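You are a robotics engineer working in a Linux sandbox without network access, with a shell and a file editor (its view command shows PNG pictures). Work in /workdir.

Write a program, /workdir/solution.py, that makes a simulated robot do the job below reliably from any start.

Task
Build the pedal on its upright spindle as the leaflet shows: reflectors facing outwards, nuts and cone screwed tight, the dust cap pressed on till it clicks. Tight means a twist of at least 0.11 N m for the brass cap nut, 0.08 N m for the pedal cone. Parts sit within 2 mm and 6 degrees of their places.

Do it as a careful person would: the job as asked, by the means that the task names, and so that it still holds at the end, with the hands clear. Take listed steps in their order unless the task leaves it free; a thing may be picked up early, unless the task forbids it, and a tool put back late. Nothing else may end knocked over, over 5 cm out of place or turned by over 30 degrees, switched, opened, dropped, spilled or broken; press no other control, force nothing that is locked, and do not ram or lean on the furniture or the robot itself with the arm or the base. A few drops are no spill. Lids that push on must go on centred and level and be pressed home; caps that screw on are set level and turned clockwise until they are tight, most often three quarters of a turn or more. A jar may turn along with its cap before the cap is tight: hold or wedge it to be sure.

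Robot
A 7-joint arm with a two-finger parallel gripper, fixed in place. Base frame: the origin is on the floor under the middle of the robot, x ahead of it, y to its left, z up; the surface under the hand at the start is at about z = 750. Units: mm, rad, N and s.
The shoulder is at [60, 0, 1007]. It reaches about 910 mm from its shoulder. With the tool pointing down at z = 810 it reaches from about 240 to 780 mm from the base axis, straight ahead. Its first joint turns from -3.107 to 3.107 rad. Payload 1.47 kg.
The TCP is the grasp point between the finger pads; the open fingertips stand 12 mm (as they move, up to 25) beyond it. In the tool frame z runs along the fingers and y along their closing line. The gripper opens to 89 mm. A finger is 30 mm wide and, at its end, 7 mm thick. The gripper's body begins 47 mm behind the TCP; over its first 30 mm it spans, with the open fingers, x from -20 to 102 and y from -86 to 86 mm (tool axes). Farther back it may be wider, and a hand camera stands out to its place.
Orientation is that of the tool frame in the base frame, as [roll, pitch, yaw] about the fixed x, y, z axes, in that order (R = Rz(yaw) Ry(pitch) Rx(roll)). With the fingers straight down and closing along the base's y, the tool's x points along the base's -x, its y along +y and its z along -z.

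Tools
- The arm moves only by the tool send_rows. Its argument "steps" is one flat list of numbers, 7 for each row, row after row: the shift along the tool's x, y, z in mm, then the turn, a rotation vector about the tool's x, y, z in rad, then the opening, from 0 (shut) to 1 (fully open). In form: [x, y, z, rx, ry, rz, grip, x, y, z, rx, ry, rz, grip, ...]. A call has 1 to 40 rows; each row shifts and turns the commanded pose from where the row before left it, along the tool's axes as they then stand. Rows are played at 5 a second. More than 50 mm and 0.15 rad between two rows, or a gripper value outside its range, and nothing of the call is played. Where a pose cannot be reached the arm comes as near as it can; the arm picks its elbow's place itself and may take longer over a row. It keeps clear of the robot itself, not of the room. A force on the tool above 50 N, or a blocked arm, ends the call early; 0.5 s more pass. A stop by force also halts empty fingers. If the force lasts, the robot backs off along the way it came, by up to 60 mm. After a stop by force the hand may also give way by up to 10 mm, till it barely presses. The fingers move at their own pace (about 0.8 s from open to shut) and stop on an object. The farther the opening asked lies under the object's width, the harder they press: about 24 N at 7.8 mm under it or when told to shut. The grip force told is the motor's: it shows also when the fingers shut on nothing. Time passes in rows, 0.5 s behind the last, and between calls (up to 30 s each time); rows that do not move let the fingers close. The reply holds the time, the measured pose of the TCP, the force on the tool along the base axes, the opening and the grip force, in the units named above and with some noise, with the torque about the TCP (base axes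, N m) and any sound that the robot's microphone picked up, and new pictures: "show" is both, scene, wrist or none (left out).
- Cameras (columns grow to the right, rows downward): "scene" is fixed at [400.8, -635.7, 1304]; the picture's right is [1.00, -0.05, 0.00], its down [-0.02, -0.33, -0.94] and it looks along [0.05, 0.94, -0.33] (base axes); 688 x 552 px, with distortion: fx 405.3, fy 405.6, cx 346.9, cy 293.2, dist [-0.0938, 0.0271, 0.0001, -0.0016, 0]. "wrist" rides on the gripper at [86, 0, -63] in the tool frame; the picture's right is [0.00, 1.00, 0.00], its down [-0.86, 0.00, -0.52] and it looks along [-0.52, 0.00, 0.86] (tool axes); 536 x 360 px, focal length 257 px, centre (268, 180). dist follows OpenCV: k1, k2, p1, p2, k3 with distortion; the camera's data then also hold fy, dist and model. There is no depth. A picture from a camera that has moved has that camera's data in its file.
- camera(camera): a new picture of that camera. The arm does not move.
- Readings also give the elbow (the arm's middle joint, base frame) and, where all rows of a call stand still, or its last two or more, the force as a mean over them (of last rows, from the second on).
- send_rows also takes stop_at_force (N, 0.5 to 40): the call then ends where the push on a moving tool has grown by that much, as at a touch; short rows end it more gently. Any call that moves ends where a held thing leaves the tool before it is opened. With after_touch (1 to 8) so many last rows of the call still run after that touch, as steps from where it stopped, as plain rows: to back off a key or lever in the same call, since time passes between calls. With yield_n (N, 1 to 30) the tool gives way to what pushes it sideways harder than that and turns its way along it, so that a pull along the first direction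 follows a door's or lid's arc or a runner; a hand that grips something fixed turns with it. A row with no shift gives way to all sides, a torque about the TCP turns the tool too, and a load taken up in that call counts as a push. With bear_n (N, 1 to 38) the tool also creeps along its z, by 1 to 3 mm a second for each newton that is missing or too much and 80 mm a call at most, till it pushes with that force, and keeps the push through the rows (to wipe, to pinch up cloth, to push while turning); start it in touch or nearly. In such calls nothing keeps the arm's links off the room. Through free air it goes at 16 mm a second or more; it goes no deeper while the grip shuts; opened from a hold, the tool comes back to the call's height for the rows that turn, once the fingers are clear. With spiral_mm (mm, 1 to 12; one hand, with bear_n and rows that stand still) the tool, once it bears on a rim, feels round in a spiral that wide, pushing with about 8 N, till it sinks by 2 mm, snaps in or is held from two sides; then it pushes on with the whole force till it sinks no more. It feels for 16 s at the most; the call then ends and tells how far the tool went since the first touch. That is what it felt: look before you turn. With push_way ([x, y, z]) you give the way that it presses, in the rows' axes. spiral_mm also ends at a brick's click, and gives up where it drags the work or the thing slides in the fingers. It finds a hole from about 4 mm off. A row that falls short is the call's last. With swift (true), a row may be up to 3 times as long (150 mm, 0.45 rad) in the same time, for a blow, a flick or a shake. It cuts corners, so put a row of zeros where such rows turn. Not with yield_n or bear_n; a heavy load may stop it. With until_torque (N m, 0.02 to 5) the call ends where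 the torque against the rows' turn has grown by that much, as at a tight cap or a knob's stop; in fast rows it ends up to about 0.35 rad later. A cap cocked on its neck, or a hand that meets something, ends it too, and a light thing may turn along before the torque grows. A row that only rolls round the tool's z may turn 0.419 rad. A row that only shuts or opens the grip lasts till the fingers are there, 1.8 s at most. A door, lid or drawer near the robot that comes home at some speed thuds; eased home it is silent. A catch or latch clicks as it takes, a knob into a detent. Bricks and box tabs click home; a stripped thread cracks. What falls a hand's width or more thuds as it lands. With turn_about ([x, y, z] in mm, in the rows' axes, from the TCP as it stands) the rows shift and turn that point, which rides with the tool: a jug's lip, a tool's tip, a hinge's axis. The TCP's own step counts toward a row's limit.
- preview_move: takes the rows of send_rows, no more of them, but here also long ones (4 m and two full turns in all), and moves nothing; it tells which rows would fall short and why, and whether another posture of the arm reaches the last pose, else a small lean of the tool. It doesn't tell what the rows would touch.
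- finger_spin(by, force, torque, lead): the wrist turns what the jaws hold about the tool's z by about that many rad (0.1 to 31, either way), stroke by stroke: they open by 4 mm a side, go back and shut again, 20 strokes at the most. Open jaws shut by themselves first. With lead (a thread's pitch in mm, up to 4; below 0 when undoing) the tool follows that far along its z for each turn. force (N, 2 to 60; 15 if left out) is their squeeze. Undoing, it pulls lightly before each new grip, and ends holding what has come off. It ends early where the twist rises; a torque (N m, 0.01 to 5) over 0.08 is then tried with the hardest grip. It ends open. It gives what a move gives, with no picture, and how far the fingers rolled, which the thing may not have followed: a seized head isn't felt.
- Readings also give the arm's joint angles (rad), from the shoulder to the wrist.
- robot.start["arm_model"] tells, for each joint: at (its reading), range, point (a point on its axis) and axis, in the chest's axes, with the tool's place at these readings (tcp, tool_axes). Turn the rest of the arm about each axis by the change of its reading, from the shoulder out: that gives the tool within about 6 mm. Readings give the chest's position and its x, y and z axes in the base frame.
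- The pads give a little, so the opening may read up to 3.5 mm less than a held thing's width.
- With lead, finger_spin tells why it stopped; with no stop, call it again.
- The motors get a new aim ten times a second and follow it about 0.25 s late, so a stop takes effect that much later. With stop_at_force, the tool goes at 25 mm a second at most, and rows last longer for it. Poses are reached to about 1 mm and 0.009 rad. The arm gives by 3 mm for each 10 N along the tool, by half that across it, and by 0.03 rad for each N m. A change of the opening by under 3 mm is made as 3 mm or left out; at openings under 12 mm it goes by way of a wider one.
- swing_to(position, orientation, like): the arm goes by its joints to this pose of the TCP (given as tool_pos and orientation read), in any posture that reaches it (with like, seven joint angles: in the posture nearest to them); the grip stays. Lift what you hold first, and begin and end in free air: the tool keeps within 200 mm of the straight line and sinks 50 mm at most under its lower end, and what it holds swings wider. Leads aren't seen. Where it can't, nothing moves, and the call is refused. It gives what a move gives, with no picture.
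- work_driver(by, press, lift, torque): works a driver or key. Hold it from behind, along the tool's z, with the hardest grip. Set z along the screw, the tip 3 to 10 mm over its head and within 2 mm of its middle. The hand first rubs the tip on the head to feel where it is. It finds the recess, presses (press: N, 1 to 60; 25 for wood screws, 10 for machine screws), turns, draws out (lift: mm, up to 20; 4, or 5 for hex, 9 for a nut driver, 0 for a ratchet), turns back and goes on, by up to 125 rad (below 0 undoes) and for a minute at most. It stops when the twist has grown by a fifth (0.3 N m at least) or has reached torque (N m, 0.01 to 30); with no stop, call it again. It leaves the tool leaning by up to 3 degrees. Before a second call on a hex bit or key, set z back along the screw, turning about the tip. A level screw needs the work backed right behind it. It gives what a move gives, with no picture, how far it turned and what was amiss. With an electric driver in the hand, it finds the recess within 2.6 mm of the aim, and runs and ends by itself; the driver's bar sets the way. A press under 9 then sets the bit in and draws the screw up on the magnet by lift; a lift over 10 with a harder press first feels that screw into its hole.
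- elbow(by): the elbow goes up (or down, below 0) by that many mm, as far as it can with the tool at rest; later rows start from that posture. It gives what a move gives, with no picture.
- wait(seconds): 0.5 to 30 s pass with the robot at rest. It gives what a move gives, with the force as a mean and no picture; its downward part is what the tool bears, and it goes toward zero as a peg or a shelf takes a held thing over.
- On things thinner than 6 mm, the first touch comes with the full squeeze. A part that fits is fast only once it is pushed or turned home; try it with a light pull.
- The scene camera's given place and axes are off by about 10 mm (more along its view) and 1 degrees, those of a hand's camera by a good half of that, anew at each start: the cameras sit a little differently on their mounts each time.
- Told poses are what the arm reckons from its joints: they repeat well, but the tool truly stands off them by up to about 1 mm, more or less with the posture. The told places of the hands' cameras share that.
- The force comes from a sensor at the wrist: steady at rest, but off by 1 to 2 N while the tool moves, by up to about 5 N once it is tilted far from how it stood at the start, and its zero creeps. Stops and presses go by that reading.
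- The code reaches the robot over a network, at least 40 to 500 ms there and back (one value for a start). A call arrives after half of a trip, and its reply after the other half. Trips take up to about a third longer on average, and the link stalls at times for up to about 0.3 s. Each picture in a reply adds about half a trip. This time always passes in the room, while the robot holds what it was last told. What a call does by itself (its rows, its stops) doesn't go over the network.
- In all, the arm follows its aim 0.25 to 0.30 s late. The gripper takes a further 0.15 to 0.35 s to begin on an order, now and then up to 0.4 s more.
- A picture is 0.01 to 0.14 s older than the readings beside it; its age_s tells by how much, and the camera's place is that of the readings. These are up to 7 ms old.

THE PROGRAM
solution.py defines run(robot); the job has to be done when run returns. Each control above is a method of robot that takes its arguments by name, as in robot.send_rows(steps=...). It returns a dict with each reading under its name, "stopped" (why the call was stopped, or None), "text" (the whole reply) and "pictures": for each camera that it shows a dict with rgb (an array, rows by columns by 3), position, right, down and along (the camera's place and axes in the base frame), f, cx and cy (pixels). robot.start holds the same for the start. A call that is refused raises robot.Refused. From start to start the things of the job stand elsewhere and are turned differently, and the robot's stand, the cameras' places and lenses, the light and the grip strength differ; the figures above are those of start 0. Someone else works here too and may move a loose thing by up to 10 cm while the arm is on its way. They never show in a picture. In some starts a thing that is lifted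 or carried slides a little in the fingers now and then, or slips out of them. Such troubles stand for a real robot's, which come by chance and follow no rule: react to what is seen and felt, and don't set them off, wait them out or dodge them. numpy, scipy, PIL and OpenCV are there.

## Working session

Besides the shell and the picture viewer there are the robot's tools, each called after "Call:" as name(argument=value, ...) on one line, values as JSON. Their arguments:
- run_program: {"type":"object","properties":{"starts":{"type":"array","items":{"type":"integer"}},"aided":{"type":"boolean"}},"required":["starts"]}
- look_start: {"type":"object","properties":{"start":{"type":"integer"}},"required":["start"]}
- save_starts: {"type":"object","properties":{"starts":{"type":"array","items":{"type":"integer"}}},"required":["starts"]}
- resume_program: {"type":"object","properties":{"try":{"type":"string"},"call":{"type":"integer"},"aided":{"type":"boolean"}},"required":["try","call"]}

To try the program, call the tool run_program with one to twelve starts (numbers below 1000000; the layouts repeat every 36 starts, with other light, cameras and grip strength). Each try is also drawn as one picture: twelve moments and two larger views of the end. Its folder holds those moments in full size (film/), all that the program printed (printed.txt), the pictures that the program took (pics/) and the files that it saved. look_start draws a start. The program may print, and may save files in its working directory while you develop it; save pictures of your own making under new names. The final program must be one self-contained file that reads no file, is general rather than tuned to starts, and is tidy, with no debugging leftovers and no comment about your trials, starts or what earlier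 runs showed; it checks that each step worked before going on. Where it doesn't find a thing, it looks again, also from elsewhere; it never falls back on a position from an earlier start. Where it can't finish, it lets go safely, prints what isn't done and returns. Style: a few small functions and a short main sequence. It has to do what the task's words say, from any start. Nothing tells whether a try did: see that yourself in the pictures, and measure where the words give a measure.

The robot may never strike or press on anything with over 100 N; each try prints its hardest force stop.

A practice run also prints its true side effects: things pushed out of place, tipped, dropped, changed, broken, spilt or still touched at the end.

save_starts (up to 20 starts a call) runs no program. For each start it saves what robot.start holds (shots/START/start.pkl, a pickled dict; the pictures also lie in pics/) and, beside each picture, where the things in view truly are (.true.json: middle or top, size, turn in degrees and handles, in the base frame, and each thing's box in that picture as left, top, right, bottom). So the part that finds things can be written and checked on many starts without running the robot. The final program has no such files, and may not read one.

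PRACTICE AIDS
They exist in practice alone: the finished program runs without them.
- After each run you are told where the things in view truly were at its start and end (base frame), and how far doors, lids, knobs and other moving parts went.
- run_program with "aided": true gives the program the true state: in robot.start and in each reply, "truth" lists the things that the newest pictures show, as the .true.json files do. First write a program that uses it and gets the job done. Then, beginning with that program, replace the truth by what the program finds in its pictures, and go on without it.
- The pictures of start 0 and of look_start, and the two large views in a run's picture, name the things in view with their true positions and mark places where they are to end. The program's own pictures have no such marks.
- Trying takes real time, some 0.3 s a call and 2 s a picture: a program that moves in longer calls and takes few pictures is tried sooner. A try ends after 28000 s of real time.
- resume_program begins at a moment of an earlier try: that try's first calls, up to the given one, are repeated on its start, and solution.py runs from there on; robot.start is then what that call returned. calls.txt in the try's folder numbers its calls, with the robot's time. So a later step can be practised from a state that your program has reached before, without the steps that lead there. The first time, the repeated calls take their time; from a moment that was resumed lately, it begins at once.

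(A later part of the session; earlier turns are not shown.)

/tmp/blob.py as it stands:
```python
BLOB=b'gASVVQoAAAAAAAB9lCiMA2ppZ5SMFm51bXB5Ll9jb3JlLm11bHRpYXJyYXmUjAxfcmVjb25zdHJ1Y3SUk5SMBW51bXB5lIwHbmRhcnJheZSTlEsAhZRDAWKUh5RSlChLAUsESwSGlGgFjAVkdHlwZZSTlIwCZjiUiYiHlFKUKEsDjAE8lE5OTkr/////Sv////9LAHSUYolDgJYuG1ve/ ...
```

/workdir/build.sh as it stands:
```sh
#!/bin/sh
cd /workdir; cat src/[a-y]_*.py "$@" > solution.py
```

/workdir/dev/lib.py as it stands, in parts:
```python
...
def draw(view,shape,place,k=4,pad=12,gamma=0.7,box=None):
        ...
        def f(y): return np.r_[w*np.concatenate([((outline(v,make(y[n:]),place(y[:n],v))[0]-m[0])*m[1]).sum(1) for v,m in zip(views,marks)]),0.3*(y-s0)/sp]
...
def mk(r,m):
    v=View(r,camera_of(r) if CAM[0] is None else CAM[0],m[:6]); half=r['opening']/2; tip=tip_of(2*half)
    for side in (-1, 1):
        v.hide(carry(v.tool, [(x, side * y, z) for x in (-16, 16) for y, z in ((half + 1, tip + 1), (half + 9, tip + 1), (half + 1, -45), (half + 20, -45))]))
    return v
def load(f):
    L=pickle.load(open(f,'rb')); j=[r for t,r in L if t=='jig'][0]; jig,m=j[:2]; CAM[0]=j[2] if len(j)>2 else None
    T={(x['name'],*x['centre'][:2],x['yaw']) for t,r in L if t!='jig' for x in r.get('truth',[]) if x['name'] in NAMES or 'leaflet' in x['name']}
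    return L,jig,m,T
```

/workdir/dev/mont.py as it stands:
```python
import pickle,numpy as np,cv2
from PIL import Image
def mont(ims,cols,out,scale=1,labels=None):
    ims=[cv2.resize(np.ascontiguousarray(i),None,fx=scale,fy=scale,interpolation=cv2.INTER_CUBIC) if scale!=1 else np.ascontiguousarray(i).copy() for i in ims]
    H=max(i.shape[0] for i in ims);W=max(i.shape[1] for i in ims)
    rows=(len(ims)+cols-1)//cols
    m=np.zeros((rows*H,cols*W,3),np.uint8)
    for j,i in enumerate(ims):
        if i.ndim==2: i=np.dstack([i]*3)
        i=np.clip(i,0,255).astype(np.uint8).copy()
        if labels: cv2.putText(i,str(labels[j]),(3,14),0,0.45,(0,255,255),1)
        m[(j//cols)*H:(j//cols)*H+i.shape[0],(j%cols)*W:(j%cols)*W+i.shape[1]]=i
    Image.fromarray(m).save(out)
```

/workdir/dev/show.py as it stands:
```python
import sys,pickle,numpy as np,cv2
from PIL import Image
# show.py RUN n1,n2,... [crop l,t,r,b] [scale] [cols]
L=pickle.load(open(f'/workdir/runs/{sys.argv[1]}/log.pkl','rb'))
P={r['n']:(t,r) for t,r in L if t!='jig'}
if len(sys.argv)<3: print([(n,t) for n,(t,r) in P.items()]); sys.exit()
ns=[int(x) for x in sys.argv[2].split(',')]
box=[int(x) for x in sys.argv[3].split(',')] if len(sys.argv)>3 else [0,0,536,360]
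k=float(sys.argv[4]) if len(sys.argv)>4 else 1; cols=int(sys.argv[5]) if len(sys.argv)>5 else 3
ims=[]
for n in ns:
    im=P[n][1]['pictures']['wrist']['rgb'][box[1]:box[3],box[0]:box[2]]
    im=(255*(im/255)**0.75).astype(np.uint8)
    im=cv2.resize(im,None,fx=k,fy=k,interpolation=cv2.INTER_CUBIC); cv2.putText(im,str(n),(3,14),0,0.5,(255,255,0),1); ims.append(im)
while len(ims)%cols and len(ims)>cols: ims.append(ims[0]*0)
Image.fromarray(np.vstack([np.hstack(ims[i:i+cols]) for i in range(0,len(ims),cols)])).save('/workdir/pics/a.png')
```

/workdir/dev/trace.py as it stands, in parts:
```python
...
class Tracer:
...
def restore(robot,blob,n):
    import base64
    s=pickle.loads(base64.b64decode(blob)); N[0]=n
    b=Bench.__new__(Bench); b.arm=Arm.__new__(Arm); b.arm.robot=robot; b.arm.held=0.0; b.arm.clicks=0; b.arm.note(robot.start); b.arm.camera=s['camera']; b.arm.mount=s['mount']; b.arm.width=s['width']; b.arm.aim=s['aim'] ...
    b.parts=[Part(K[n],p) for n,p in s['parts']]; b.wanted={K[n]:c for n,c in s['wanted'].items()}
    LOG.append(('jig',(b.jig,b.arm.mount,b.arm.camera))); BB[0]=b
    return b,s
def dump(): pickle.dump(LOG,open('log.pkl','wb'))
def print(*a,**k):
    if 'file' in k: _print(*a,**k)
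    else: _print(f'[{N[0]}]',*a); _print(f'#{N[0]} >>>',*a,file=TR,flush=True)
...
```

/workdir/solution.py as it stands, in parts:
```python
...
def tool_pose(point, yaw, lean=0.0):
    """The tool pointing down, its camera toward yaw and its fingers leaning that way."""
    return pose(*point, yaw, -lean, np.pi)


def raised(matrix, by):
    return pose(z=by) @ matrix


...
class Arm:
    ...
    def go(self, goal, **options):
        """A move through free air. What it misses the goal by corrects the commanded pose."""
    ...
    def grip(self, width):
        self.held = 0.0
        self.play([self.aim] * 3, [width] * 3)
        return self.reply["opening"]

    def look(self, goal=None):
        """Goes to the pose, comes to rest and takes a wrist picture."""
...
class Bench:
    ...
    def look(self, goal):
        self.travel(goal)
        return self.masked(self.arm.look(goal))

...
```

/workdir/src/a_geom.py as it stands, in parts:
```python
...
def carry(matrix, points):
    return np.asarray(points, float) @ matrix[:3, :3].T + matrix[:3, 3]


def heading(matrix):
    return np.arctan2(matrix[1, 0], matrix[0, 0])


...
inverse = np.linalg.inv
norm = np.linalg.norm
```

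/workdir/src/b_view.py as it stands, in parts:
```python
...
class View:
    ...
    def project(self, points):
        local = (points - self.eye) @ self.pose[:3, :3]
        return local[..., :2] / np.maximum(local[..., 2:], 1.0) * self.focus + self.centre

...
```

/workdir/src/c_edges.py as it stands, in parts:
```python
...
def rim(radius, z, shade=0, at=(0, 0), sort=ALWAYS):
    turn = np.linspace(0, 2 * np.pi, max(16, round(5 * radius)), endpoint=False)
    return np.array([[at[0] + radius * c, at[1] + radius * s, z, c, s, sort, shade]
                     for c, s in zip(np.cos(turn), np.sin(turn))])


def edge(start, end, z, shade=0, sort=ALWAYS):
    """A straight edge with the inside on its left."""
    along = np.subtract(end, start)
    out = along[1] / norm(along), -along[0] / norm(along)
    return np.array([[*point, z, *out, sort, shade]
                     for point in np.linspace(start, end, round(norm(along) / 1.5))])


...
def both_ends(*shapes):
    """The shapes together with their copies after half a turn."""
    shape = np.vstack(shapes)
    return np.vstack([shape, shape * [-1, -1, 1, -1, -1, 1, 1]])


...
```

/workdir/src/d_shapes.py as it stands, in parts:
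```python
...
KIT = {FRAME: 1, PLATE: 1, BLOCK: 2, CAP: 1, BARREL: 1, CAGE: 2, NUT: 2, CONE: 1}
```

```bash
cd /workdir && grep -n 'poke\|carried\|held\|before' runs/036_start12/trace.txt | sed -n 7,18p | cut -c1-120; sed -n '/^15[5-7] /,/^162 /p' runs/036_start12/trace.txt | cut -c1-200; python3 dev/show.py 035_start6 | tr ')' '\n' | grep -o "(3[12][0-9], " | tr -d '\n'; python3 dev/show.py 035_start6 315,318,320,322,324,327 0,0,536,360 1 3
```

```text
165:#151 before frame [ 0.33 -0.01  0.   -0.  ] 0.767 lean -0.0
168:#153 held [-0.05  0.06  0.   -0.  ] 0.8 [ 0.14  0.05 78.93] 66.8
173:#157 carried [-0.14  0.09  0.    0.  ] 0.778
176:#159 poke 0 [0.36 0.2  5.4 ]
178:#160 poke 1 [-0.14  0.7   5.4 ]
180:#161 poke 2 [ 0.36 -0.2   5.3 ]
182:#162 poke 3 [0.36 0.7  5.3 ]
184:#163 poke 4 [-0.64  0.1   5.1 ]
186:#164 poke 5 [ 0.36 -0.6   4.9 ]
188:#165 poke 6 [-0.54  0.8   5.1 ]
190:#166 poke 7 [ 0.06 -0.2   5.1 ]
192:#167 poke 8 [0.96 0.2  5.2 ]
155 take<fetch<put_on 2  t332.7 r282 [ 85.2  75.6 228.6] y1.03 F [ 0.4  0.1 -1.1] Tz -0.03 w 66.8 24.1 
156 travel<bring<put_on 8  t334.9 r284 [ -1.   -0.1 228.7] y-0.00 F [ 0.3 -0.1 -0.9] Tz -0.02 w 66.8 24.3 
157 look<bring<put_on 2 {'show': 'wrist'} t335.9 r285 [ -0.5   0.2 228.7] y0.00 F [ 0.6 -0.  -0.5] Tz -0.02 w 66.8 24.4 
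#157 carried [-0.14  0.09  0.    0.  ] 0.778
158 insert<put_on<persist 1  t336.7 r286 [ -0.1  -0.2 215.7] y-0.01 F [ 0.7  0.1 -0.8] Tz -0.02 w 66.8 24.6 
159 lower<insert<put_on 29 {'stop_at_force': 5} t344.2 r292 [  0.5   0.1 120.3] y-0.00 F [0.  0.  0.5] Tz -0.01 w 66.8 24.3 stopped in row 28: the force on the tool changed by as much as was ask
#159 poke 0 [0.36 0.2  5.4 ]
160 lower<insert<put_on 7 {'stop_at_force': 5} t345.7 r294 [ -0.    0.6 120.3] y-0.00 F [0.6 0.2 0. ] Tz -0.02 w 66.8 23.8 stopped in row 5: the force on the tool changed by as much as was aske
#160 poke 1 [-0.14  0.7   5.4 ]
161 lower<insert<put_on 7 {'stop_at_force': 5} t347.3 r296 [  0.5  -0.3 120.2] y-0.00 F [0.  0.3 0.3] Tz -0.03 w 66.8 24.0 stopped in row 5: the force on the tool changed by as much as was aske
#161 poke 2 [ 0.36 -0.2   5.3 ]
162 lower<insert<put_on 7 {'stop_at_force': 5} t348.8 r298 [  0.5   0.6 120.2] y-0.00 F [ 0.5 -0.2  0.6] Tz -0.02 w 66.8 23.6 stopped in row 5: the force on the tool changed by as much as was aske
(315, (317, (319, (322, (325, (328, Traceback (most recent call last):
  File "/workdir/dev/show.py", line 12, in <module>
    im=P[n][1]['pictures']['wrist']['rgb'][box[1]:box[3],box[0]:box[2]]
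       ~^^^
KeyError: 318
```

```bash
cd /workdir && python3 dev/show.py 035_start6 315,317,319,322,325,328 0,0,536,360 1 3; cp pics/a.png pics/b.png; python3 dev/show.py 036_start12 157,197,198,200,203,205 0,0,536,360 1 3 || python3 dev/show.py 036_start12 157,197,200 0,0,536,360 1 3; python3 - <<'E'
exec(open('/workdir/dev/lib.py').read())
L,jig,m,T=load(f'/workdir/runs/036_start12/log.pkl')
for t,r in L:
    if t!='jig' and 100<r['n']<202:
        for x in r.get('truth',[]):
            if 'cage' in x['name'] or (r['n']==157 and 'frame' in x['name']):
                p=carry(inverse(jig),x['centre']).round()
                if norm(p[:2])<30: print(r['n'],x['name'],p,{k:v for k,v in x.items() if k not in('name','centre')})
E
```

```text
116 pedal ball cage [ -0.   0. 154.] {'size': [19.0, 19.0, 7.0], 'yaw': -95.0, 'tilt': 0, 'foot_top_z': [900.0, 907.0]}
122 pedal ball cage [-0.  0. 37.] {'size': [19.0, 19.0, 7.0], 'yaw': -104.0, 'tilt': 0, 'foot_top_z': [784.0, 791.0]}
124 pedal ball cage [-0.  0. 37.] {'size': [19.0, 19.0, 7.0], 'yaw': -104.0, 'tilt': 0, 'foot_top_z': [784.0, 791.0]}
128 pedal ball cage [-0.  0. 37.] {'size': [19.0, 19.0, 7.0], 'yaw': -104.0, 'tilt': 0, 'foot_top_z': [784.0, 791.0]}
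130 pedal ball cage [-0.  0. 37.] {'size': [19.0, 19.0, 7.0], 'yaw': -104.0, 'tilt': 0, 'foot_top_z': [784.0, 791.0]}
143 pedal ball cage [-0.  0. 37.] {'size': [19.0, 19.0, 7.0], 'yaw': -104.0, 'tilt': 0, 'foot_top_z': [784.0, 791.0]}
145 pedal ball cage [-0.  0. 37.] {'size': [19.0, 19.0, 7.0], 'yaw': -104.0, 'tilt': 0, 'foot_top_z': [784.0, 791.0]}
147 pedal ball cage [-0.  0. 37.] {'size': [19.0, 19.0, 7.0], 'yaw': -104.0, 'tilt': 0, 'foot_top_z': [784.0, 791.0]}
151 pedal ball cage [-0.  0. 37.] {'size': [19.0, 19.0, 7.0], 'yaw': -104.0, 'tilt': 0, 'foot_top_z': [784.0, 791.0]}
153 pedal ball cage [-0.  0. 37.] {'size': [19.0, 19.0, 7.0], 'yaw': -104.0, 'tilt': 0, 'foot_top_z': [784.0, 791.0]}
157 pedal frame [ -1.   0. 191.] {'size': [88.0, 25.0, 83.0], 'yaw': -90.0, 'tilt': 0, 'foot_top_z': [899.0, 983.0]}
157 pedal ball cage [-0.  0. 37.] {'size': [19.0, 19.0, 7.0], 'yaw': -104.0, 'tilt': 0, 'foot_top_z': [784.0, 791.0]}
193 pedal ball cage [-0.  0. 37.] {'size': [19.0, 19.0, 7.0], 'yaw': -102.0, 'tilt': 0, 'foot_top_z': [784.0, 791.0]}
195 pedal ball cage [-0.  0. 37.] {'size': [19.0, 19.0, 7.0], 'yaw': -102.0, 'tilt': 0, 'foot_top_z': [784.0, 791.0]}
197 pedal ball cage [-0.  0. 37.] {'size': [19.0, 19.0, 7.0], 'yaw': -102.0, 'tilt': 0, 'foot_top_z': [784.0, 791.0]}
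200 pedal ball cage [-0.  0. 37.] {'size': [19.0, 19.0, 7.0], 'yaw': -102.0, 'tilt': 0, 'foot_top_z': [784.0, 791.0]}Traceback (most recent call last):
  File "/workdir/dev/show.py", line 12, in <module>
    im=P[n][1]['pictures']['wrist']['rgb'][box[1]:box[3],box[0]:box[2]]
       ~^^^
KeyError: 198
```

View /workdir/pics/b.png

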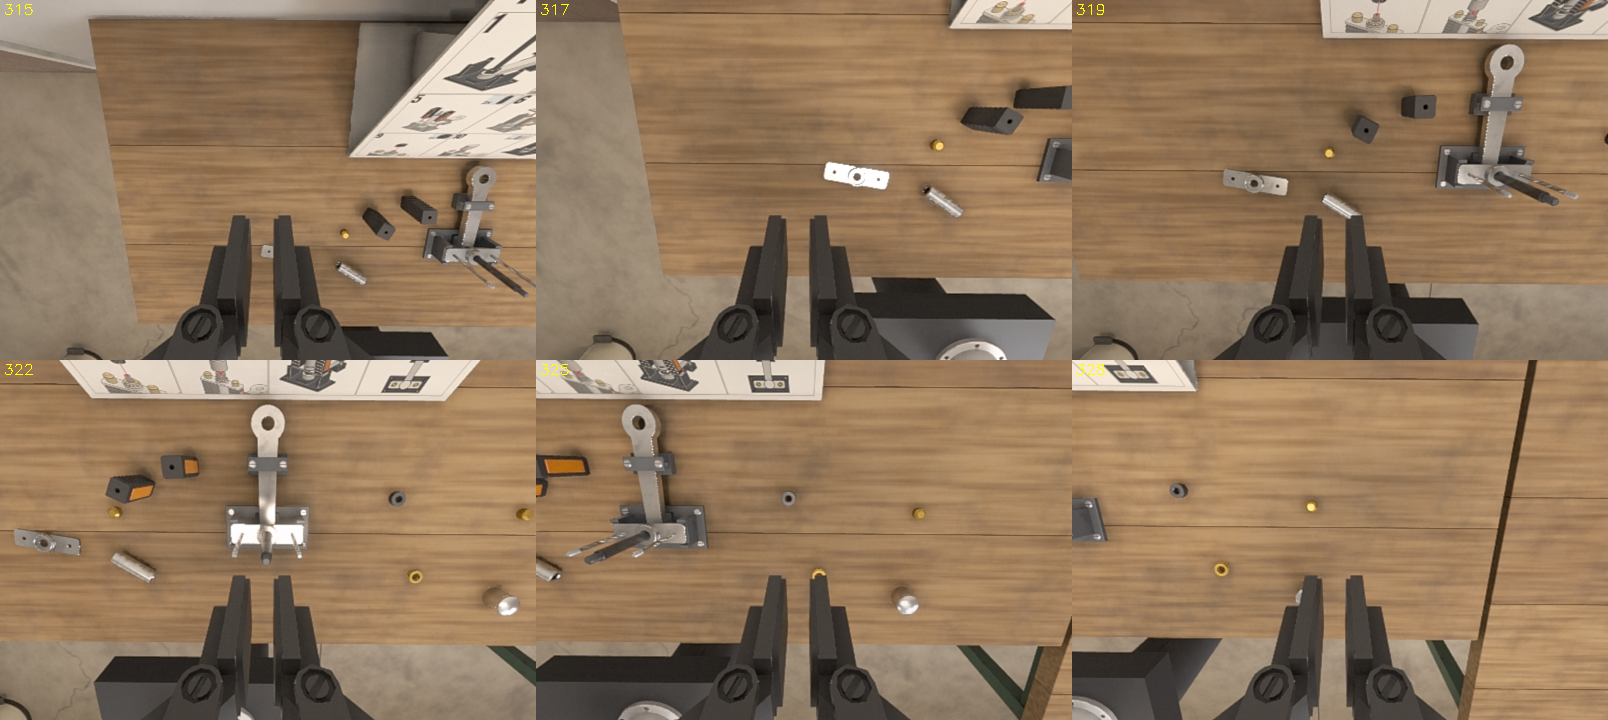

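View /workdir/pics/a.png

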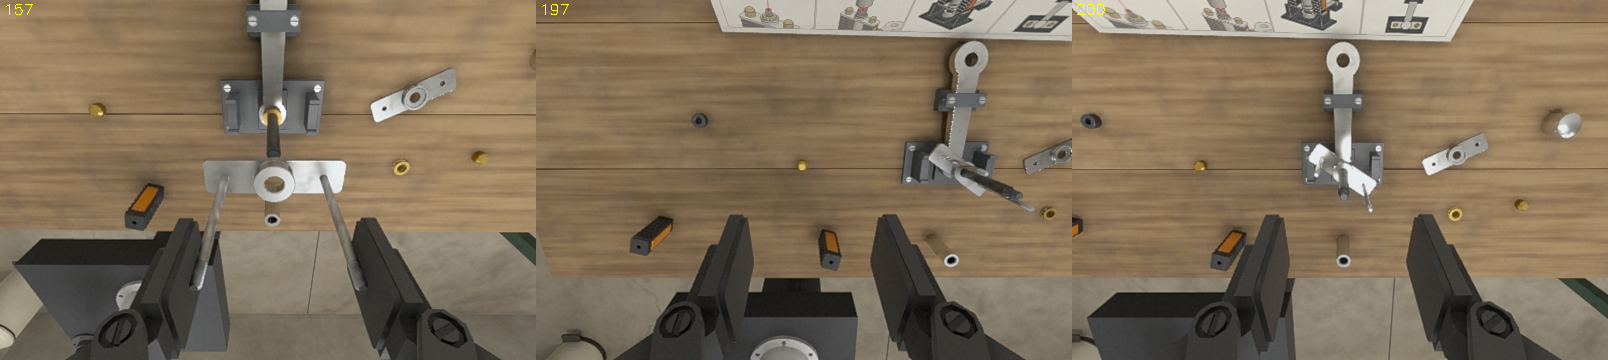

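```bash
cd /workdir && python3 - <<'E'
exec(open('/workdir/dev/lib.py').read())
from PIL import Image
L,jig,m,T=load(f'/workdir/runs/036_start12/log.pkl')
P={r['n']:(t,r) for t,r in L if t!='jig'}
print([n for n in P if n<14 or 110<n<135], heading(jig))
ims=[]
def crop(n,k=5):
    v=mk(P[n][1],m); c=v.project(carry(jig,[0,0,30])); box=(int(c[0]-70),max(int(c[1]-45),0),int(c[0]+70),max(int(c[1]-45),0)+90)
    sh=np.vstack([both_ends(edge((13,30),(13,45),40),edge((-13,45),(-13,30),40)),rim(9.56,40.5)])
    return draw(v,sh,jig,k,box=box)
ns=[n for n in P if n<14][2:8]+[122,124,157]
ims=[crop(n,4) for n in ns]
Image.fromarray(np.vstack([np.hstack(ims[i:i+3]) for i in (0,3,6)])).save('pics/a.png')
E
```

```text
[1, 3, 4, 5, 6, 7, 8, 9, 10, 12, 112, 116, 122, 124, 128, 130] 0.003907741394240173
```

View /workdir/pics/a.png

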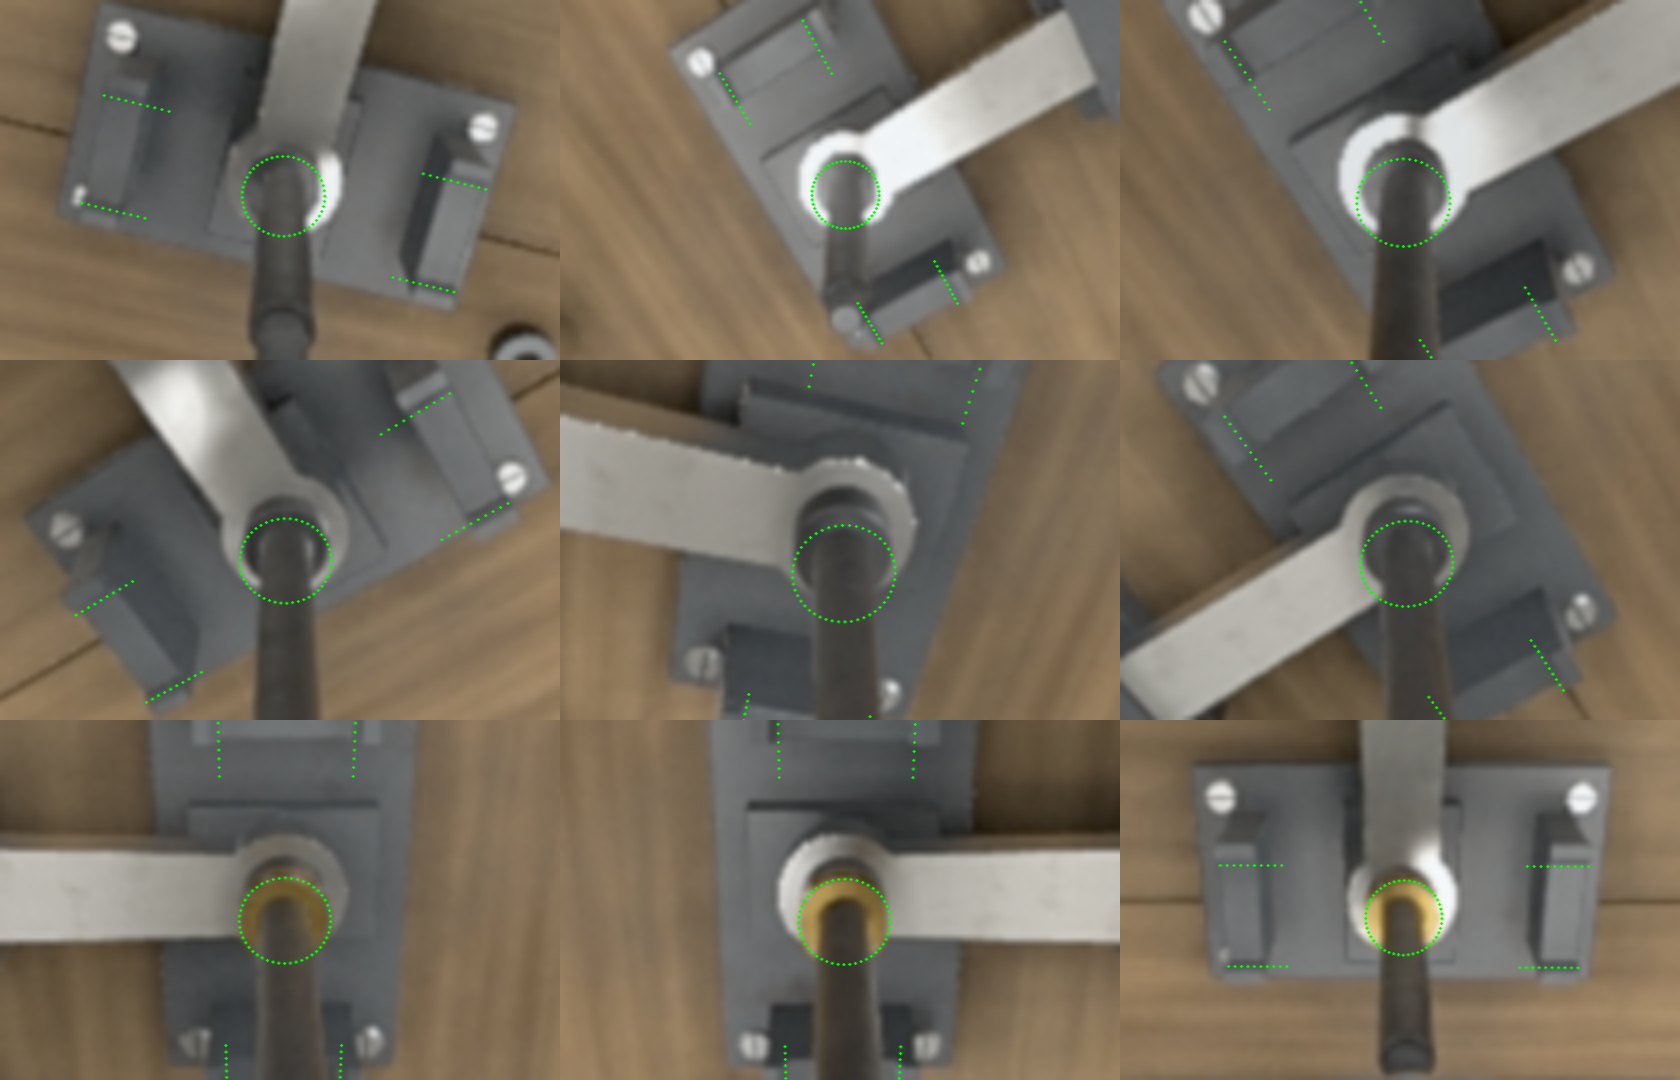

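```bash
cd /workdir && ls runs/036_start12/*.pkl && cat > dev/x.sh <<'E'
#!/bin/sh
# x.sh RUN STATE NCALL file  : restore state STATE, numbering from NCALL, run file
cd /workdir; python3 -c "
import base64;print('\nBLOB=%r;NCALL=$3'%base64.b64encode(open('runs/$1/state$2.pkl','rb').read()))" > /tmp/blob.py
cat >> /tmp/blob.py <<'F'
def run(robot):
    robot=Tracer(robot); b,s=restore(robot,BLOB,NCALL)
    if NCALL!=int(STATE): b.arm.aim=b.arm.tool.copy()
    try: exp(b,b.arm)
    finally: dump()
F
echo "STATE='$2'" >> /tmp/blob.py
./build.sh dev/trace.py /tmp/blob.py $4; python3 -c "import ast;ast.parse(open('solution.py').read())"
E
chmod +x dev/x.sh; cat > /tmp/e.py <<'E'
def exp(b,arm):
    arm.width=56.7
    arm.look()
    arm.grip(73)
    arm.look()
    arm.go(raised(arm.aim,60)); arm.look()
    arm.look(tool_pose(arm.tool[:3,3],heading(arm.tool)+1.57))
    arm.look(tool_pose(arm.tool[:3,3],heading(arm.tool)-3.14))
E
dev/x.sh 036_start12 124 160 /tmp/e.py
```

```text
runs/036_start12/log.pkl
runs/036_start12/state106.pkl
runs/036_start12/state124.pkl
```

Call:
resume_program(try="036_start12", call=160, aided=true)

```text
start 12: the program ran to its end; ended at 360 s after 7 calls; force stops 0; side effects: none; picture: runs/037_start12/film.png
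truly, at the start (base frame, mm): pedal ball cage middle [365.0, -395.0, 753.0], turned -64.0 degrees; pedal frame middle [526.0, -154.0, 791.0], turned -31.0 degrees; pedal barrel middle [321.0, -231.0, 778.0], turned 96.0 degrees; rubber pedal block middle [325.0, -71.0, 783.0], turned -15.0 degrees; rubber pedal block middle [347.0, 171.0, 783.0], turned -106.0 degrees; pedal end plate middle [453.0, -384.0, 756.0], turned 116.0 degrees; pedal ball cage middle [527.0, -295.0, 753.0], turned -35.0 degrees; brass cap nut middle [379.0, -488.0, 756.0], turned 69.0 degrees; brass cap nut middle [438.0, -33.0, 756.0], turned -100.0 degrees; pedal cone middle [402.0, -308.0, 755.0], turned -151.0 degrees; pedal dust cap middle [494.0, -509.0, 766.0], turned -24.0 degrees; pedal leaflet middle [693.0, -151.0, 883.0], turned -91.0 degrees
truly, at the end (base frame, mm): pedal ball cage middle [365.0, -395.0, 753.0], turned -64.0 degrees; pedal frame middle [440.0, -230.0, 831.0], turned -95.0 degrees; pedal barrel middle [321.0, -231.0, 778.0], turned 96.0 degrees; rubber pedal block middle [325.0, -71.0, 783.0], turned -15.0 degrees; rubber pedal block middle [347.0, 171.0, 783.0], turned -106.0 degrees; pedal end plate middle [453.0, -384.0, 756.0], turned 116.0 degrees; brass cap nut middle [379.0, -488.0, 756.0], turned 69.0 degrees; brass cap nut middle [438.0, -33.0, 756.0], turned -100.0 degrees; pedal cone middle [498.0, 100.0, 755.0], turned -61.0 degrees; pedal dust cap middle [494.0, -509.0, 766.0], turned -24.0 degrees; pedal leaflet middle [693.0, -151.0, 883.0], turned -91.0 degrees
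truly, parts that move: light switch rocker turns from -7 (shut) to 7 (open) degrees: 7 at the start, 7 to 7 on the way, 7 at the end
```

```bash
cd /workdir && cut -c1-150 runs/037_start12/trace.txt; python3 - <<'E'
exec(open('/workdir/dev/lib.py').read())
from PIL import Image
L,jig,m,T=load(f'/workdir/runs/037_start12/log.pkl')
ims=[]
for t,r in L:
    if t=='jig': continue
    v=mk(r,m); c=v.project(carry(jig,[0,0,45])); box=(int(c[0]-90),max(int(c[1]-60),0),int(c[0]+90),max(int(c[1]-60),0)+120)
    print([(x['name'],x['centre'],x['yaw'],x['tilt'],x['foot_top_z']) for x in r['truth'] if 'frame' in x['name']])
    ims.append(draw(v,rim(1,0),jig,3,box=box))
ims.append(ims[0]*0)
Image.fromarray(np.vstack([np.hstack(ims[i:i+3]) for i in (0,3)])).save('pics/a.png')
E
```

```text
161 look<exp<run 2 {'show': 'wrist'} t346.7 r188 [ -0.2   0.4 120.5] y-0.00 F [ 0.6  0.2 -0.2] Tz -0.02 w 66.8 24.1 
162 grip<exp<run 3  t348.3 r189 [ -0.2   0.4 120.5] y-0.00 F [ 0.4 -0.   0. ] Tz -0.03 w 72.8 0.1 
163 look<exp<run 2 {'show': 'wrist'} t349.3 r190 [ -0.2   0.4 120.5] y-0.00 F [ 0.4  0.1 -0.1] Tz -0.03 w 72.8 0.1 
164 exp<run< 2  t350.5 r191 [ -0.2   0.3 180.8] y-0.00 F [0.  0.3 0.4] Tz -0.02 w 72.8 0.1 
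165 look<exp<run 2 {'show': 'wrist'} t351.5 r192 [ -0.5   0.4 180.2] y-0.00 F [ 0.   0.1 -0.1] Tz -0.03 w 72.8 0.1 
166 look<exp<run 12 {'show': 'wrist'} t354.6 r194 [ -0.5   0.5 180.3] y1.57 F [0.2 0.1 0.1] Tz -0.04 w 72.8 0.0 
167 look<exp<run 23 {'show': 'wrist'} t359.8 r197 [ -0.7   0.  180.4] y-1.58 F [ 0.3  0.2 -0.1] Tz -0.02 w 72.8 0.0 
[('pedal frame', [440.0, -230.0, 831.0], -95.0, 0, [790.0, 873.0])]
[('pedal frame', [440.0, -230.0, 831.0], -95.0, 0, [790.0, 873.0])]
[('pedal frame', [440.0, -230.0, 831.0], -95.0, 0, [790.0, 873.0])]
[('pedal frame', [440.0, -230.0, 831.0], -95.0, 0, [790.0, 873.0])]
[('pedal frame', [440.0, -230.0, 831.0], -95.0, 0, [790.0, 873.0])]
```

View /workdir/pics/a.png

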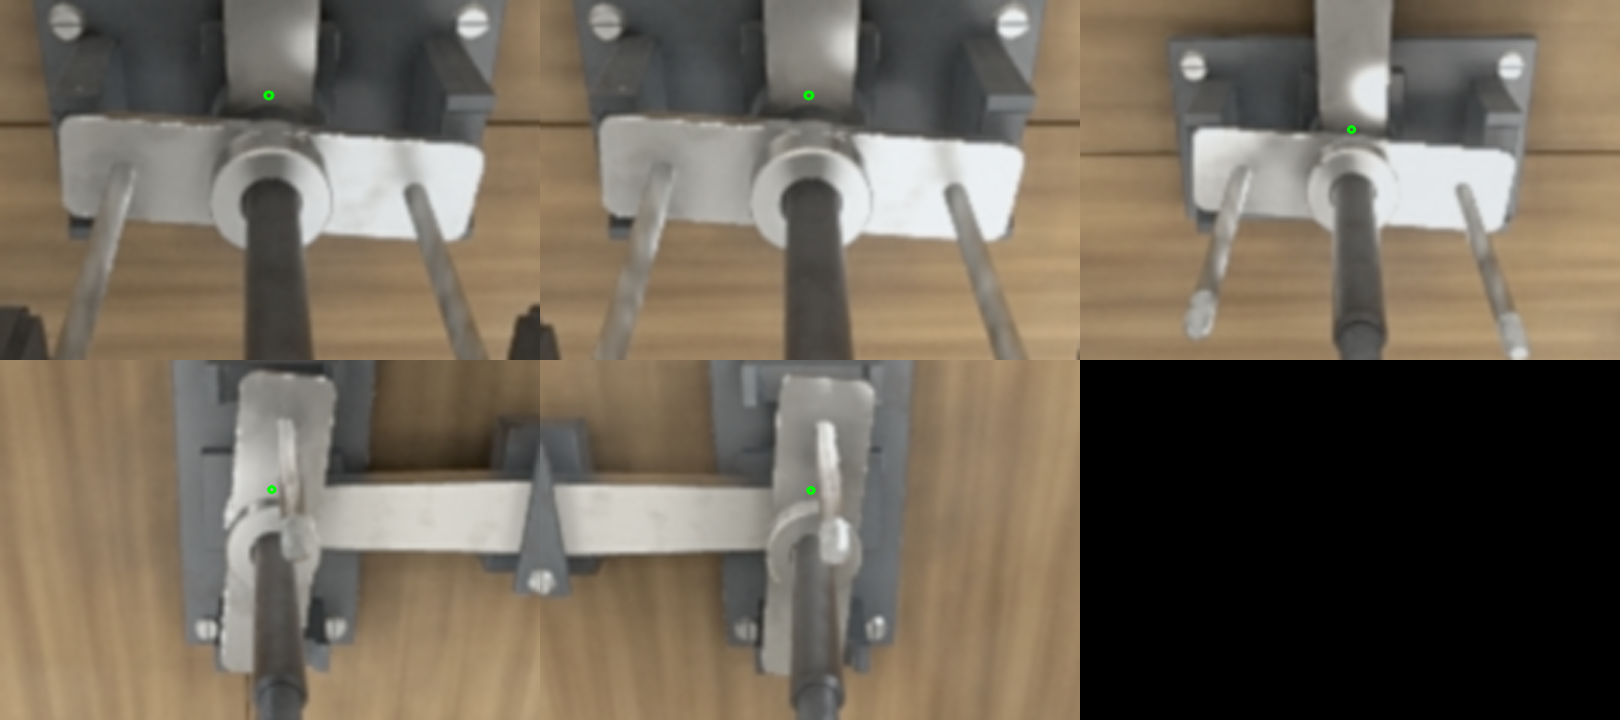

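```bash
cd /workdir && grep -n 'before\|jig' runs/036_start3/trace.txt | cut -c1-500; sed -n '/^109 /,/^114 /p' runs/036_start3/trace.txt | cut -c1-200; python3 - <<'E'
exec(open('/workdir/dev/lib.py').read())
K={k.name:k for k in KIT}
for s in (4,5,11):
    import glob
    fs=sorted(glob.glob(f'/workdir/runs/036_start{s}/state*.pkl'),key=lambda f:int(f.split('state')[-1][:-4]))
    st=pickle.load(open(fs[1],'rb'))
    print(s,st['jig'][:2,3],heading(st['jig']),'leaf',carry(inverse(st['jig']),st['leaflet'][:3,3]),[(n,carry(inverse(st['jig']),p[:3,3])[:2].round().tolist()) for n,p in st['parts']])
E
python3 dev/show.py 036_start3 113,140 0,0,536,360 1 2
```

```text
1:1 look<find_jig<__init__ 25 {'show': 'wrist'} t5.7 r3 [ 575.     0.2 1088.6] y0.00 F [0.2 0.1 0.2] Tz -0.01 w 88.8 0.2 
2:2 straighten<find_jig<__init__ 0  t8.4 r6 [ 575.     0.7 1088.7] y0.00 F [ 0.4 -0.2  0.3] Tz 0.01 w 88.8 0.1 
3:3 look<find_jig<__init__ 8 {'show': 'wrist'} t10.9 r8 [ 511.  -247.5 1086.7] y-0.50 F [0.3 0.  0. ] Tz -0.02 w 88.8 0.1 
4:4 look<find_jig<__init__ 14 {'show': 'wrist'} t15.5 r12 [ 511.4  246.4 1087.9] y0.50 F [ 0.1  0.1 -0.2] Tz -0.01 w 88.8 0.1 
5:5 calibrate<find_jig<__init__ 3  t17.6 r14 [ 503.8  328.  1061.1] y0.64 F [0.1 0.1 0. ] Tz -0.01 w 88.8 0.0 
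6:6 straighten<calibrate<find_jig 0  t19.0 r15 [ 503.5  327.6 1060.7] y0.64 F [-0.1  0.3  0.1] Tz 0.0 w 88.8 0.2 
7:7 look<calibrate<find_jig 2 {'show': 'wrist'} t20.1 r17 [ 503.9  328.4 1060.8] y0.64 F [0.2 0.  0. ] Tz 0.0 w 88.8 0.1 
8:8 look<calibrate<find_jig 9 {'show': 'wrist'} t22.7 r18 [504.6 328.1 934.8] y1.44 F [ 0.5 -0.4  0.4] Tz 0.01 w 88.8 0.0 
9:9 look<calibrate<find_jig 9 {'show': 'wrist'} t25.3 r21 [ 504.5  328.8 1020.5] y2.24 F [ 0.1 -0.1  0.1] Tz -0.01 w 88.8 0.1 
10:10 look<calibrate<find_jig 4 {'show': 'wrist'} t26.9 r22 [504.6 328.3 924.4] y2.24 F [0.1 0.  0.4] Tz 0.01 w 88.8 0.0 
11:11 look<calibrate<find_jig 13 {'show': 'wrist'} t30.2 r25 [504.9 328.4 924.7] y0.64 F [ 0.1 -0.2  0.1] Tz 0.0 w 88.8 0.1 
12:12 look<calibrate<find_jig 10 {'show': 'wrist'} t33.0 r28 [504.2 327.9 944.7] y-0.16 F [ 0.1 -0.1 -0.1] Tz -0.01 w 88.8 0.1 
13:13 look<calibrate<find_jig 10 {'show': 'wrist'} t35.9 r30 [504.9 328.1 925.7] y-0.96 F [0.2 0.  0. ] Tz 0.0 w 88.8 0.0 
14:14 look<calibrate<find_jig 4 {'show': 'wrist'} t37.5 r32 [ 504.   328.  1020.1] y-0.96 F [0.  0.  0.1] Tz 0.0 w 88.8 0.1 
110:#109 jig [508.64 325.71 749.47] 0.787 [ 1.47 -2.65 -4.91 -0.    0.01  0.  ] [('dust cap', [16.0, -89.0]), ('cap nut', [-20.0, -433.0]), ('barrel', [-57.0, 197.0]), ('ball cage', [105.0, -89.0]), ('cap nut', [-85.0, -145.0]), ('end plate', [-130.0, -26.0]), ('frame', [126.0, 323.0]), ('cone', [55.0, -32.0]), ('ball cage', [-5.0, 90.0]), ('rubber block', [39.0, 90.0]), ('rubber block', [-58.0, 110.0])]
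117:#113 before ball cage [-1.68  2.17  0.    0.  ] 0.104 lean 0.0
146:#140 before ball cage [-1.45  2.91  0.    0.  ] 0.078 lean 0.0
175:#167 before ball cage [-0.99  2.11  0.    0.  ] 0.13 lean 0.0
205:#195 before ball cage [-1.19  2.37  0.    0.  ] 0.078 lean 0.0
238:#226 before ball cage [-1.04  1.41  0.    0.  ] 0.091 lean 0.0
109 look<look<close_views 2 {'show': 'wrist'} t248.3 r221 [391.1 362.7 924.6] y2.92 F [ 0.2  0.2 -0.3] Tz 0.0 w 88.8 0.1 
#109 jig [508.64 325.71 749.47] 0.787 [ 1.47 -2.65 -4.91 -0.    0.01  0.  ] [('dust cap', [16.0, -89.0]), ('cap nut', [-20.0, -433.0]), ('barrel', [-57.0, 197.0]), ('ball cage', [105.0, -89.0]), ('cap
#109 ===== lower ball cage
#109 state saved
110 travel<take<fetch 15  t253.2 r226 [ -4.6  89.7 176.7] y-0.01 F [-0.1 -0.3 -0.2] Tz 0.01 w 32.9 0.1 
111 take<fetch<put_on 2  t254.5 r227 [ -4.6  89.5 117.2] y-0.01 F [-0.  -0.3 -0.2] Tz 0.0 w 32.9 0.0 
112 take<fetch<put_on 3 {'stop_at_force': 5} t258.7 r229 [-4.8 89.8 29.9] y-0.01 F [ 0.1 -0.3  0. ] Tz -0.01 w 32.9 0.0 
113 look<take<fetch 2 {'show': 'wrist'} t259.8 r231 [-4.4 89.7 27.2] y-0.01 F [ 0.3 -0.1  0.1] Tz -0.01 w 32.9 0.1 
#113 before ball cage [-1.68  2.17  0.    0.  ] 0.104 lean 0.0
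#113 >>> Looking again: the part is no longer where it stood.
114 grip<let_go<persist 3  t261.2 r231 [-4.4 89.7 27.2] y-0.01 F [ 0.3 -0.1  0. ] Tz -0.01 w 32.9 0.0 
4 [472.797 360.455] 0.7921134486803788 leaf [159.  -7.   0.] [('dust cap', [-14.0, -314.0]), ('ball cage', [-71.0, -201.0]), ('cap nut', [72.0, -197.0]), ('end plate', [-56.0, -122.0]), ('frame', [-59.0, 48.0]), ('barrel', [13.0, 156.0]), ('cap nut', [-8.0, -229.0]), ('rubber block', [-71.0, 156.0]), ('rubber block', [-132.0, 71.0]), ('cone', [40.0, 47.0])]
5 [544.236 148.851] 0.7774675614515492 leaf [144.  38.   0.] [('dust cap', [40.0, -202.0]), ('cap nut', [-63.0, -301.0]), ('end plate', [63.0, -288.0]), ('cap nut', [56.0, -95.0]), ('barrel', [76.0, 250.0]), ('ball cage', [52.0, 40.0]), ('frame', [-72.0, 250.0]), ('cone', [-124.0, -210.0]), ('rubber block', [-18.0, 141.0]), ('rubber block', [-132.0, 371.0])]
11 [ 390.007 -379.67 ] 0.0006322576712173545 leaf [150.  -1.   0.] [('dust cap', [89.0, -314.0]), ('cap nut', [-58.0, -216.0]), ('end plate', [-124.0, -285.0]), ('cap nut', [-127.0, -178.0]), ('frame', [-128.0, -60.0]), ('barrel', [7.0, -87.0]), ('ball cage', [43.0, 39.0]), ('rubber block', [-101.0, 408.0]), ('cone', [-70.0, -153.0]), ('rubber block', [-62.0, 150.0])]
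```

View /workdir/pics/a.png

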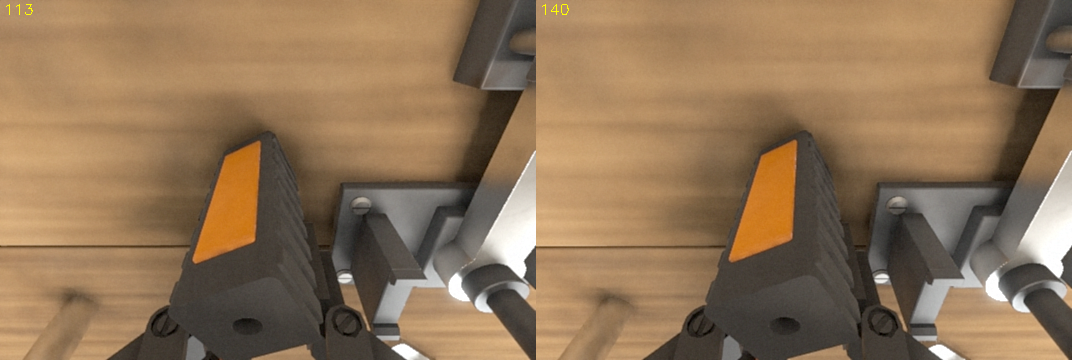

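```bash
cd /workdir && cat > /tmp/v.py <<'E'
exec(open('/workdir/dev/lib.py').read())
from PIL import Image
L,jig,m,T=load(f'/workdir/runs/036_start11/log.pkl')
P={r['n']:(t,r) for t,r in L if t!='jig'}
def box(hx,hy,z0,z1,x=0,y=0):
    c=[(x+a*hx,y+b*hy) for a,b in((1,-1),(1,1),(-1,1),(-1,-1))]
    return np.vstack([edge(c[i],c[(i+1)%4],z) for i in range(4) for z in (z0,z1)])
sh=np.vstack([box(7,23.5,26,29,83.1),box(11,17.5,0,14,83.1),box(17,4,5,40.5,0,40),box(17,4,5,40.5,0,-40),box(30,56.5,0,5)])
ims=[]
vs=[(n,mk(P[n][1],m)) for n in P if n<130]
def sc(v):
    c=v.project(carry(jig,[70,0,10])); return norm(v.eye-carry(jig,[70,0,10]))+1000*(not(70<c[0]<466 and 50<c[1]<220))
for n,v in sorted(vs,key=lambda a:sc(a[1]))[:6]:
    c=v.project(carry(jig,[55,10,10])); x0=int(np.clip(c[0]-130,0,276)); y0=int(np.clip(c[1]-90,0,180))
    ims.append(draw(v,sh,jig,2.5 if 0 else 2,box=(x0,y0,x0+260,y0+180)))
Image.fromarray(np.vstack([np.hstack(ims[i:i+3]) for i in (0,3)])).save('pics/a.png')
E
python3 /tmp/v.py
```

```text
(no output)
```

View /workdir/pics/a.png

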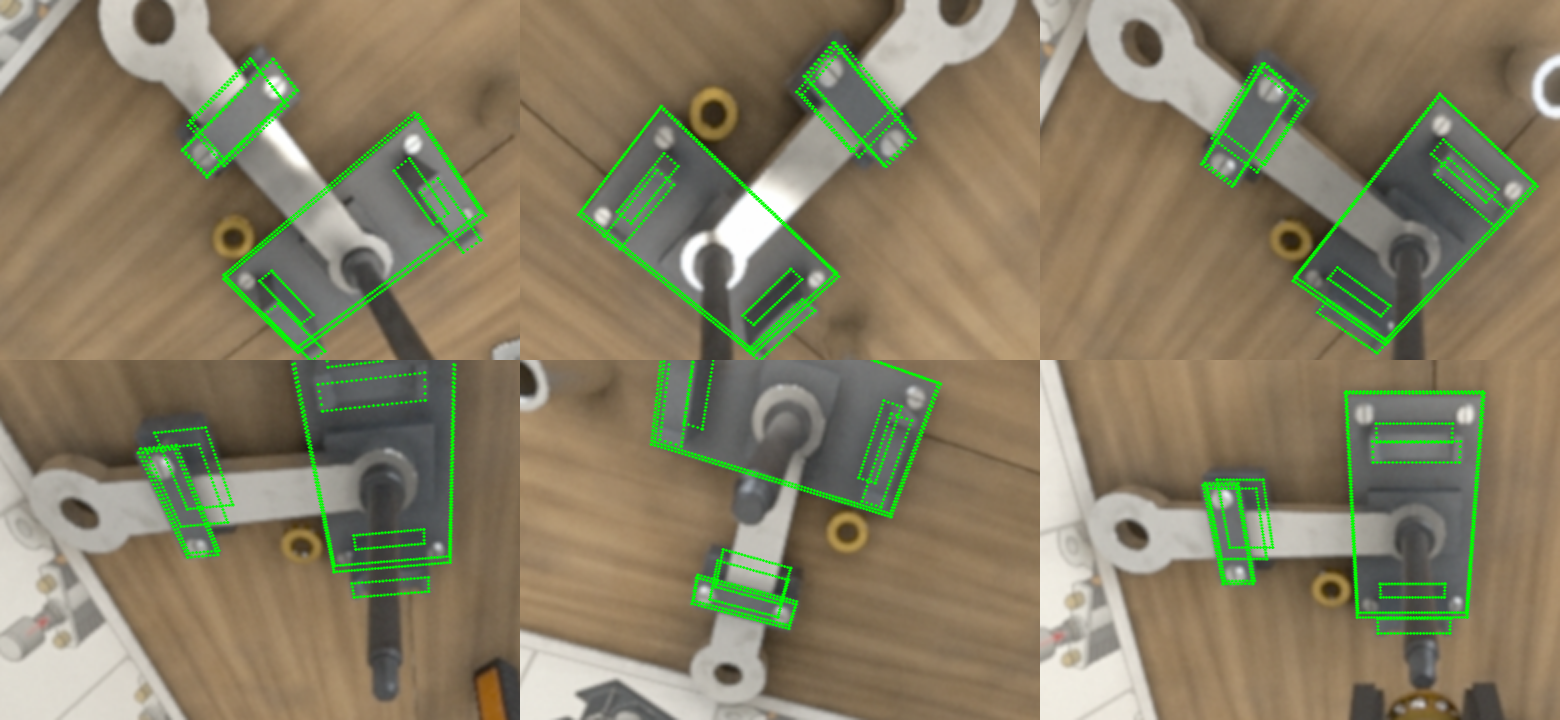

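```bash
cd /workdir && head -30 lay.py; echo ------; head -50 dev/t_grip.py; ls dev/*.pkl /workdir/*.pkl /tmp/*.pkl 2>/dev/null; python3 -c "
import json;print(json.dumps(json.load(open('/workdir/shots/11/pics/000_scene.true.json')))[:1500])"
```

```text
import json,pickle,numpy as np,glob
for i in list(range(38))+[72]:
    d=pickle.load(open(f'shots/{i}/start.pkl','rb'))
    th={}
    for c in ('scene','wrist'):
        for t in json.load(open(f'shots/{i}/pics/000_{c}.true.json'))['things']:
            th[(t['name'],tuple(t['centre']))]=t
    print(i,d['tool_pos'],d['orientation'][2],'j',d['joint angles'],'f',d['pictures']['wrist']['f'],'chest',d['chest position'],len(th), d['pictures']['scene']['position'])
    print('    ',' '.join(f"{k[0].split()[-1]}({k[1][0]:.0f},{k[1][1]:.0f},{t['foot_top_z'][0]:.0f}|{np.hypot(*k[1][:2]):.0f}{'' if t['tilt']==0 else ' T%s'%t['tilt']})" for k,t in sorted(th.items())))
------
exec(open('dev/lib.py').read())
L=pickle.load(open('runs/013_start0/log.pkl','rb'))
ims=[]
for j,(t,r) in enumerate([x for x in L if x[0]=='grip']):
    sc=r['pictures']['scene']; 
    T=pose(*r['tool_pos'],*r['orientation'][::-1]); C=np.array([sc['right'],sc['down'],sc['along']])
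    K=np.array([[sc['f'],0,sc['cx']],[0,sc.get('fy',sc['f']),sc['cy']],[0,0,1]])
    def pr(p):
        q=(carry(T,p)-sc['position'])@C.T
        return cv2.projectPoints(q.astype(float),np.zeros(3),np.zeros(3),K,np.array(sc.get('dist',[0]*5),float))[0][:,0]
    a,z=np.meshgrid(np.arange(-120,120,.5),np.arange(-170,40,.5))
    P=np.c_[a.ravel()*(j==0),a.ravel()*(j>0),z.ravel()]
    px=pr(P).reshape(*a.shape,2)
    im=sample(np.clip(255*(sc['rgb']/255)**0.6,0,255).astype(np.uint8),px)
    for g in range(-120,121,20): im[::4,min(479,2*(g+120))]=(255,0,0) if g else (0,0,255)
    for g in range(-160,40,20): im[2*(g+170),::4]=(255,0,0) if g else (0,0,255)
    ims.append(im)
mont(ims,2,'pics/a.png',1.3)
/tmp/ims.pkl
{"time_s": 0.0, "things": [{"name": "pedal ball cage", "centre": [583.0, -108.0, 753.0], "size": [19.0, 19.0, 7.0], "yaw": -91.0, "tilt": 0, "foot_top_z": [750.0, 757.0], "box": [414, 225, 421, 232]}, {"name": "pedal frame", "centre": [262.0, -440.0, 791.0], "size": [88.0, 25.0, 83.0], "yaw": -109.0, "tilt": 0, "foot_top_z": [750.0, 833.0], "box": [272, 326, 300, 372]}, {"name": "pedal barrel", "centre": [397.0, -467.0, 778.0], "size": [19.0, 19.0, 57.0], "yaw": -121.0, "tilt": 0, "foot_top_z": [750.0, 807.0], "box": [344, 352, 353, 368]}, {"name": "rubber pedal block", "centre": [329.0, -230.0, 783.0], "size": [23.0, 24.0, 66.0], "yaw": -47.0, "tilt": 0, "foot_top_z": [750.0, 816.0], "box": [311, 249, 326, 274]}, {"name": "rubber pedal block", "centre": [289.0, 29.0, 783.0], "size": [23.0, 24.0, 66.0], "yaw": -37.0, "tilt": 0, "foot_top_z": [750.0, 816.0], "box": [301, 169, 315, 194]}, {"name": "pedal end plate", "centre": [267.0, -665.0, 756.0], "size": [88.0, 25.0, 12.0], "yaw": -109.0, "tilt": 0, "foot_top_z": [750.0, 763.0], "box": [266, 439, 296, 489]}, {"name":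 "pedal ball cage", "centre": [433.0, -341.0, 753.0], "size": [19.0, 19.0, 7.0], "yaw": -169.0, "tilt": 0, "foot_top_z": [750.0, 757.0], "box": [359, 305, 367, 314]}, {"name": "brass cap nut", "centre": [332.0, -596.0, 756.0], "size": [15.0, 15.0, 13.0], "yaw": 58.0, "tilt": 0, "foot_top_z": [750.0, 763.0], "box": [312, 422, 320, 430]}, {"name": "brass cap nut", "centre": [263.0, -559.0, 756.0], "size": [15.0, 15
```

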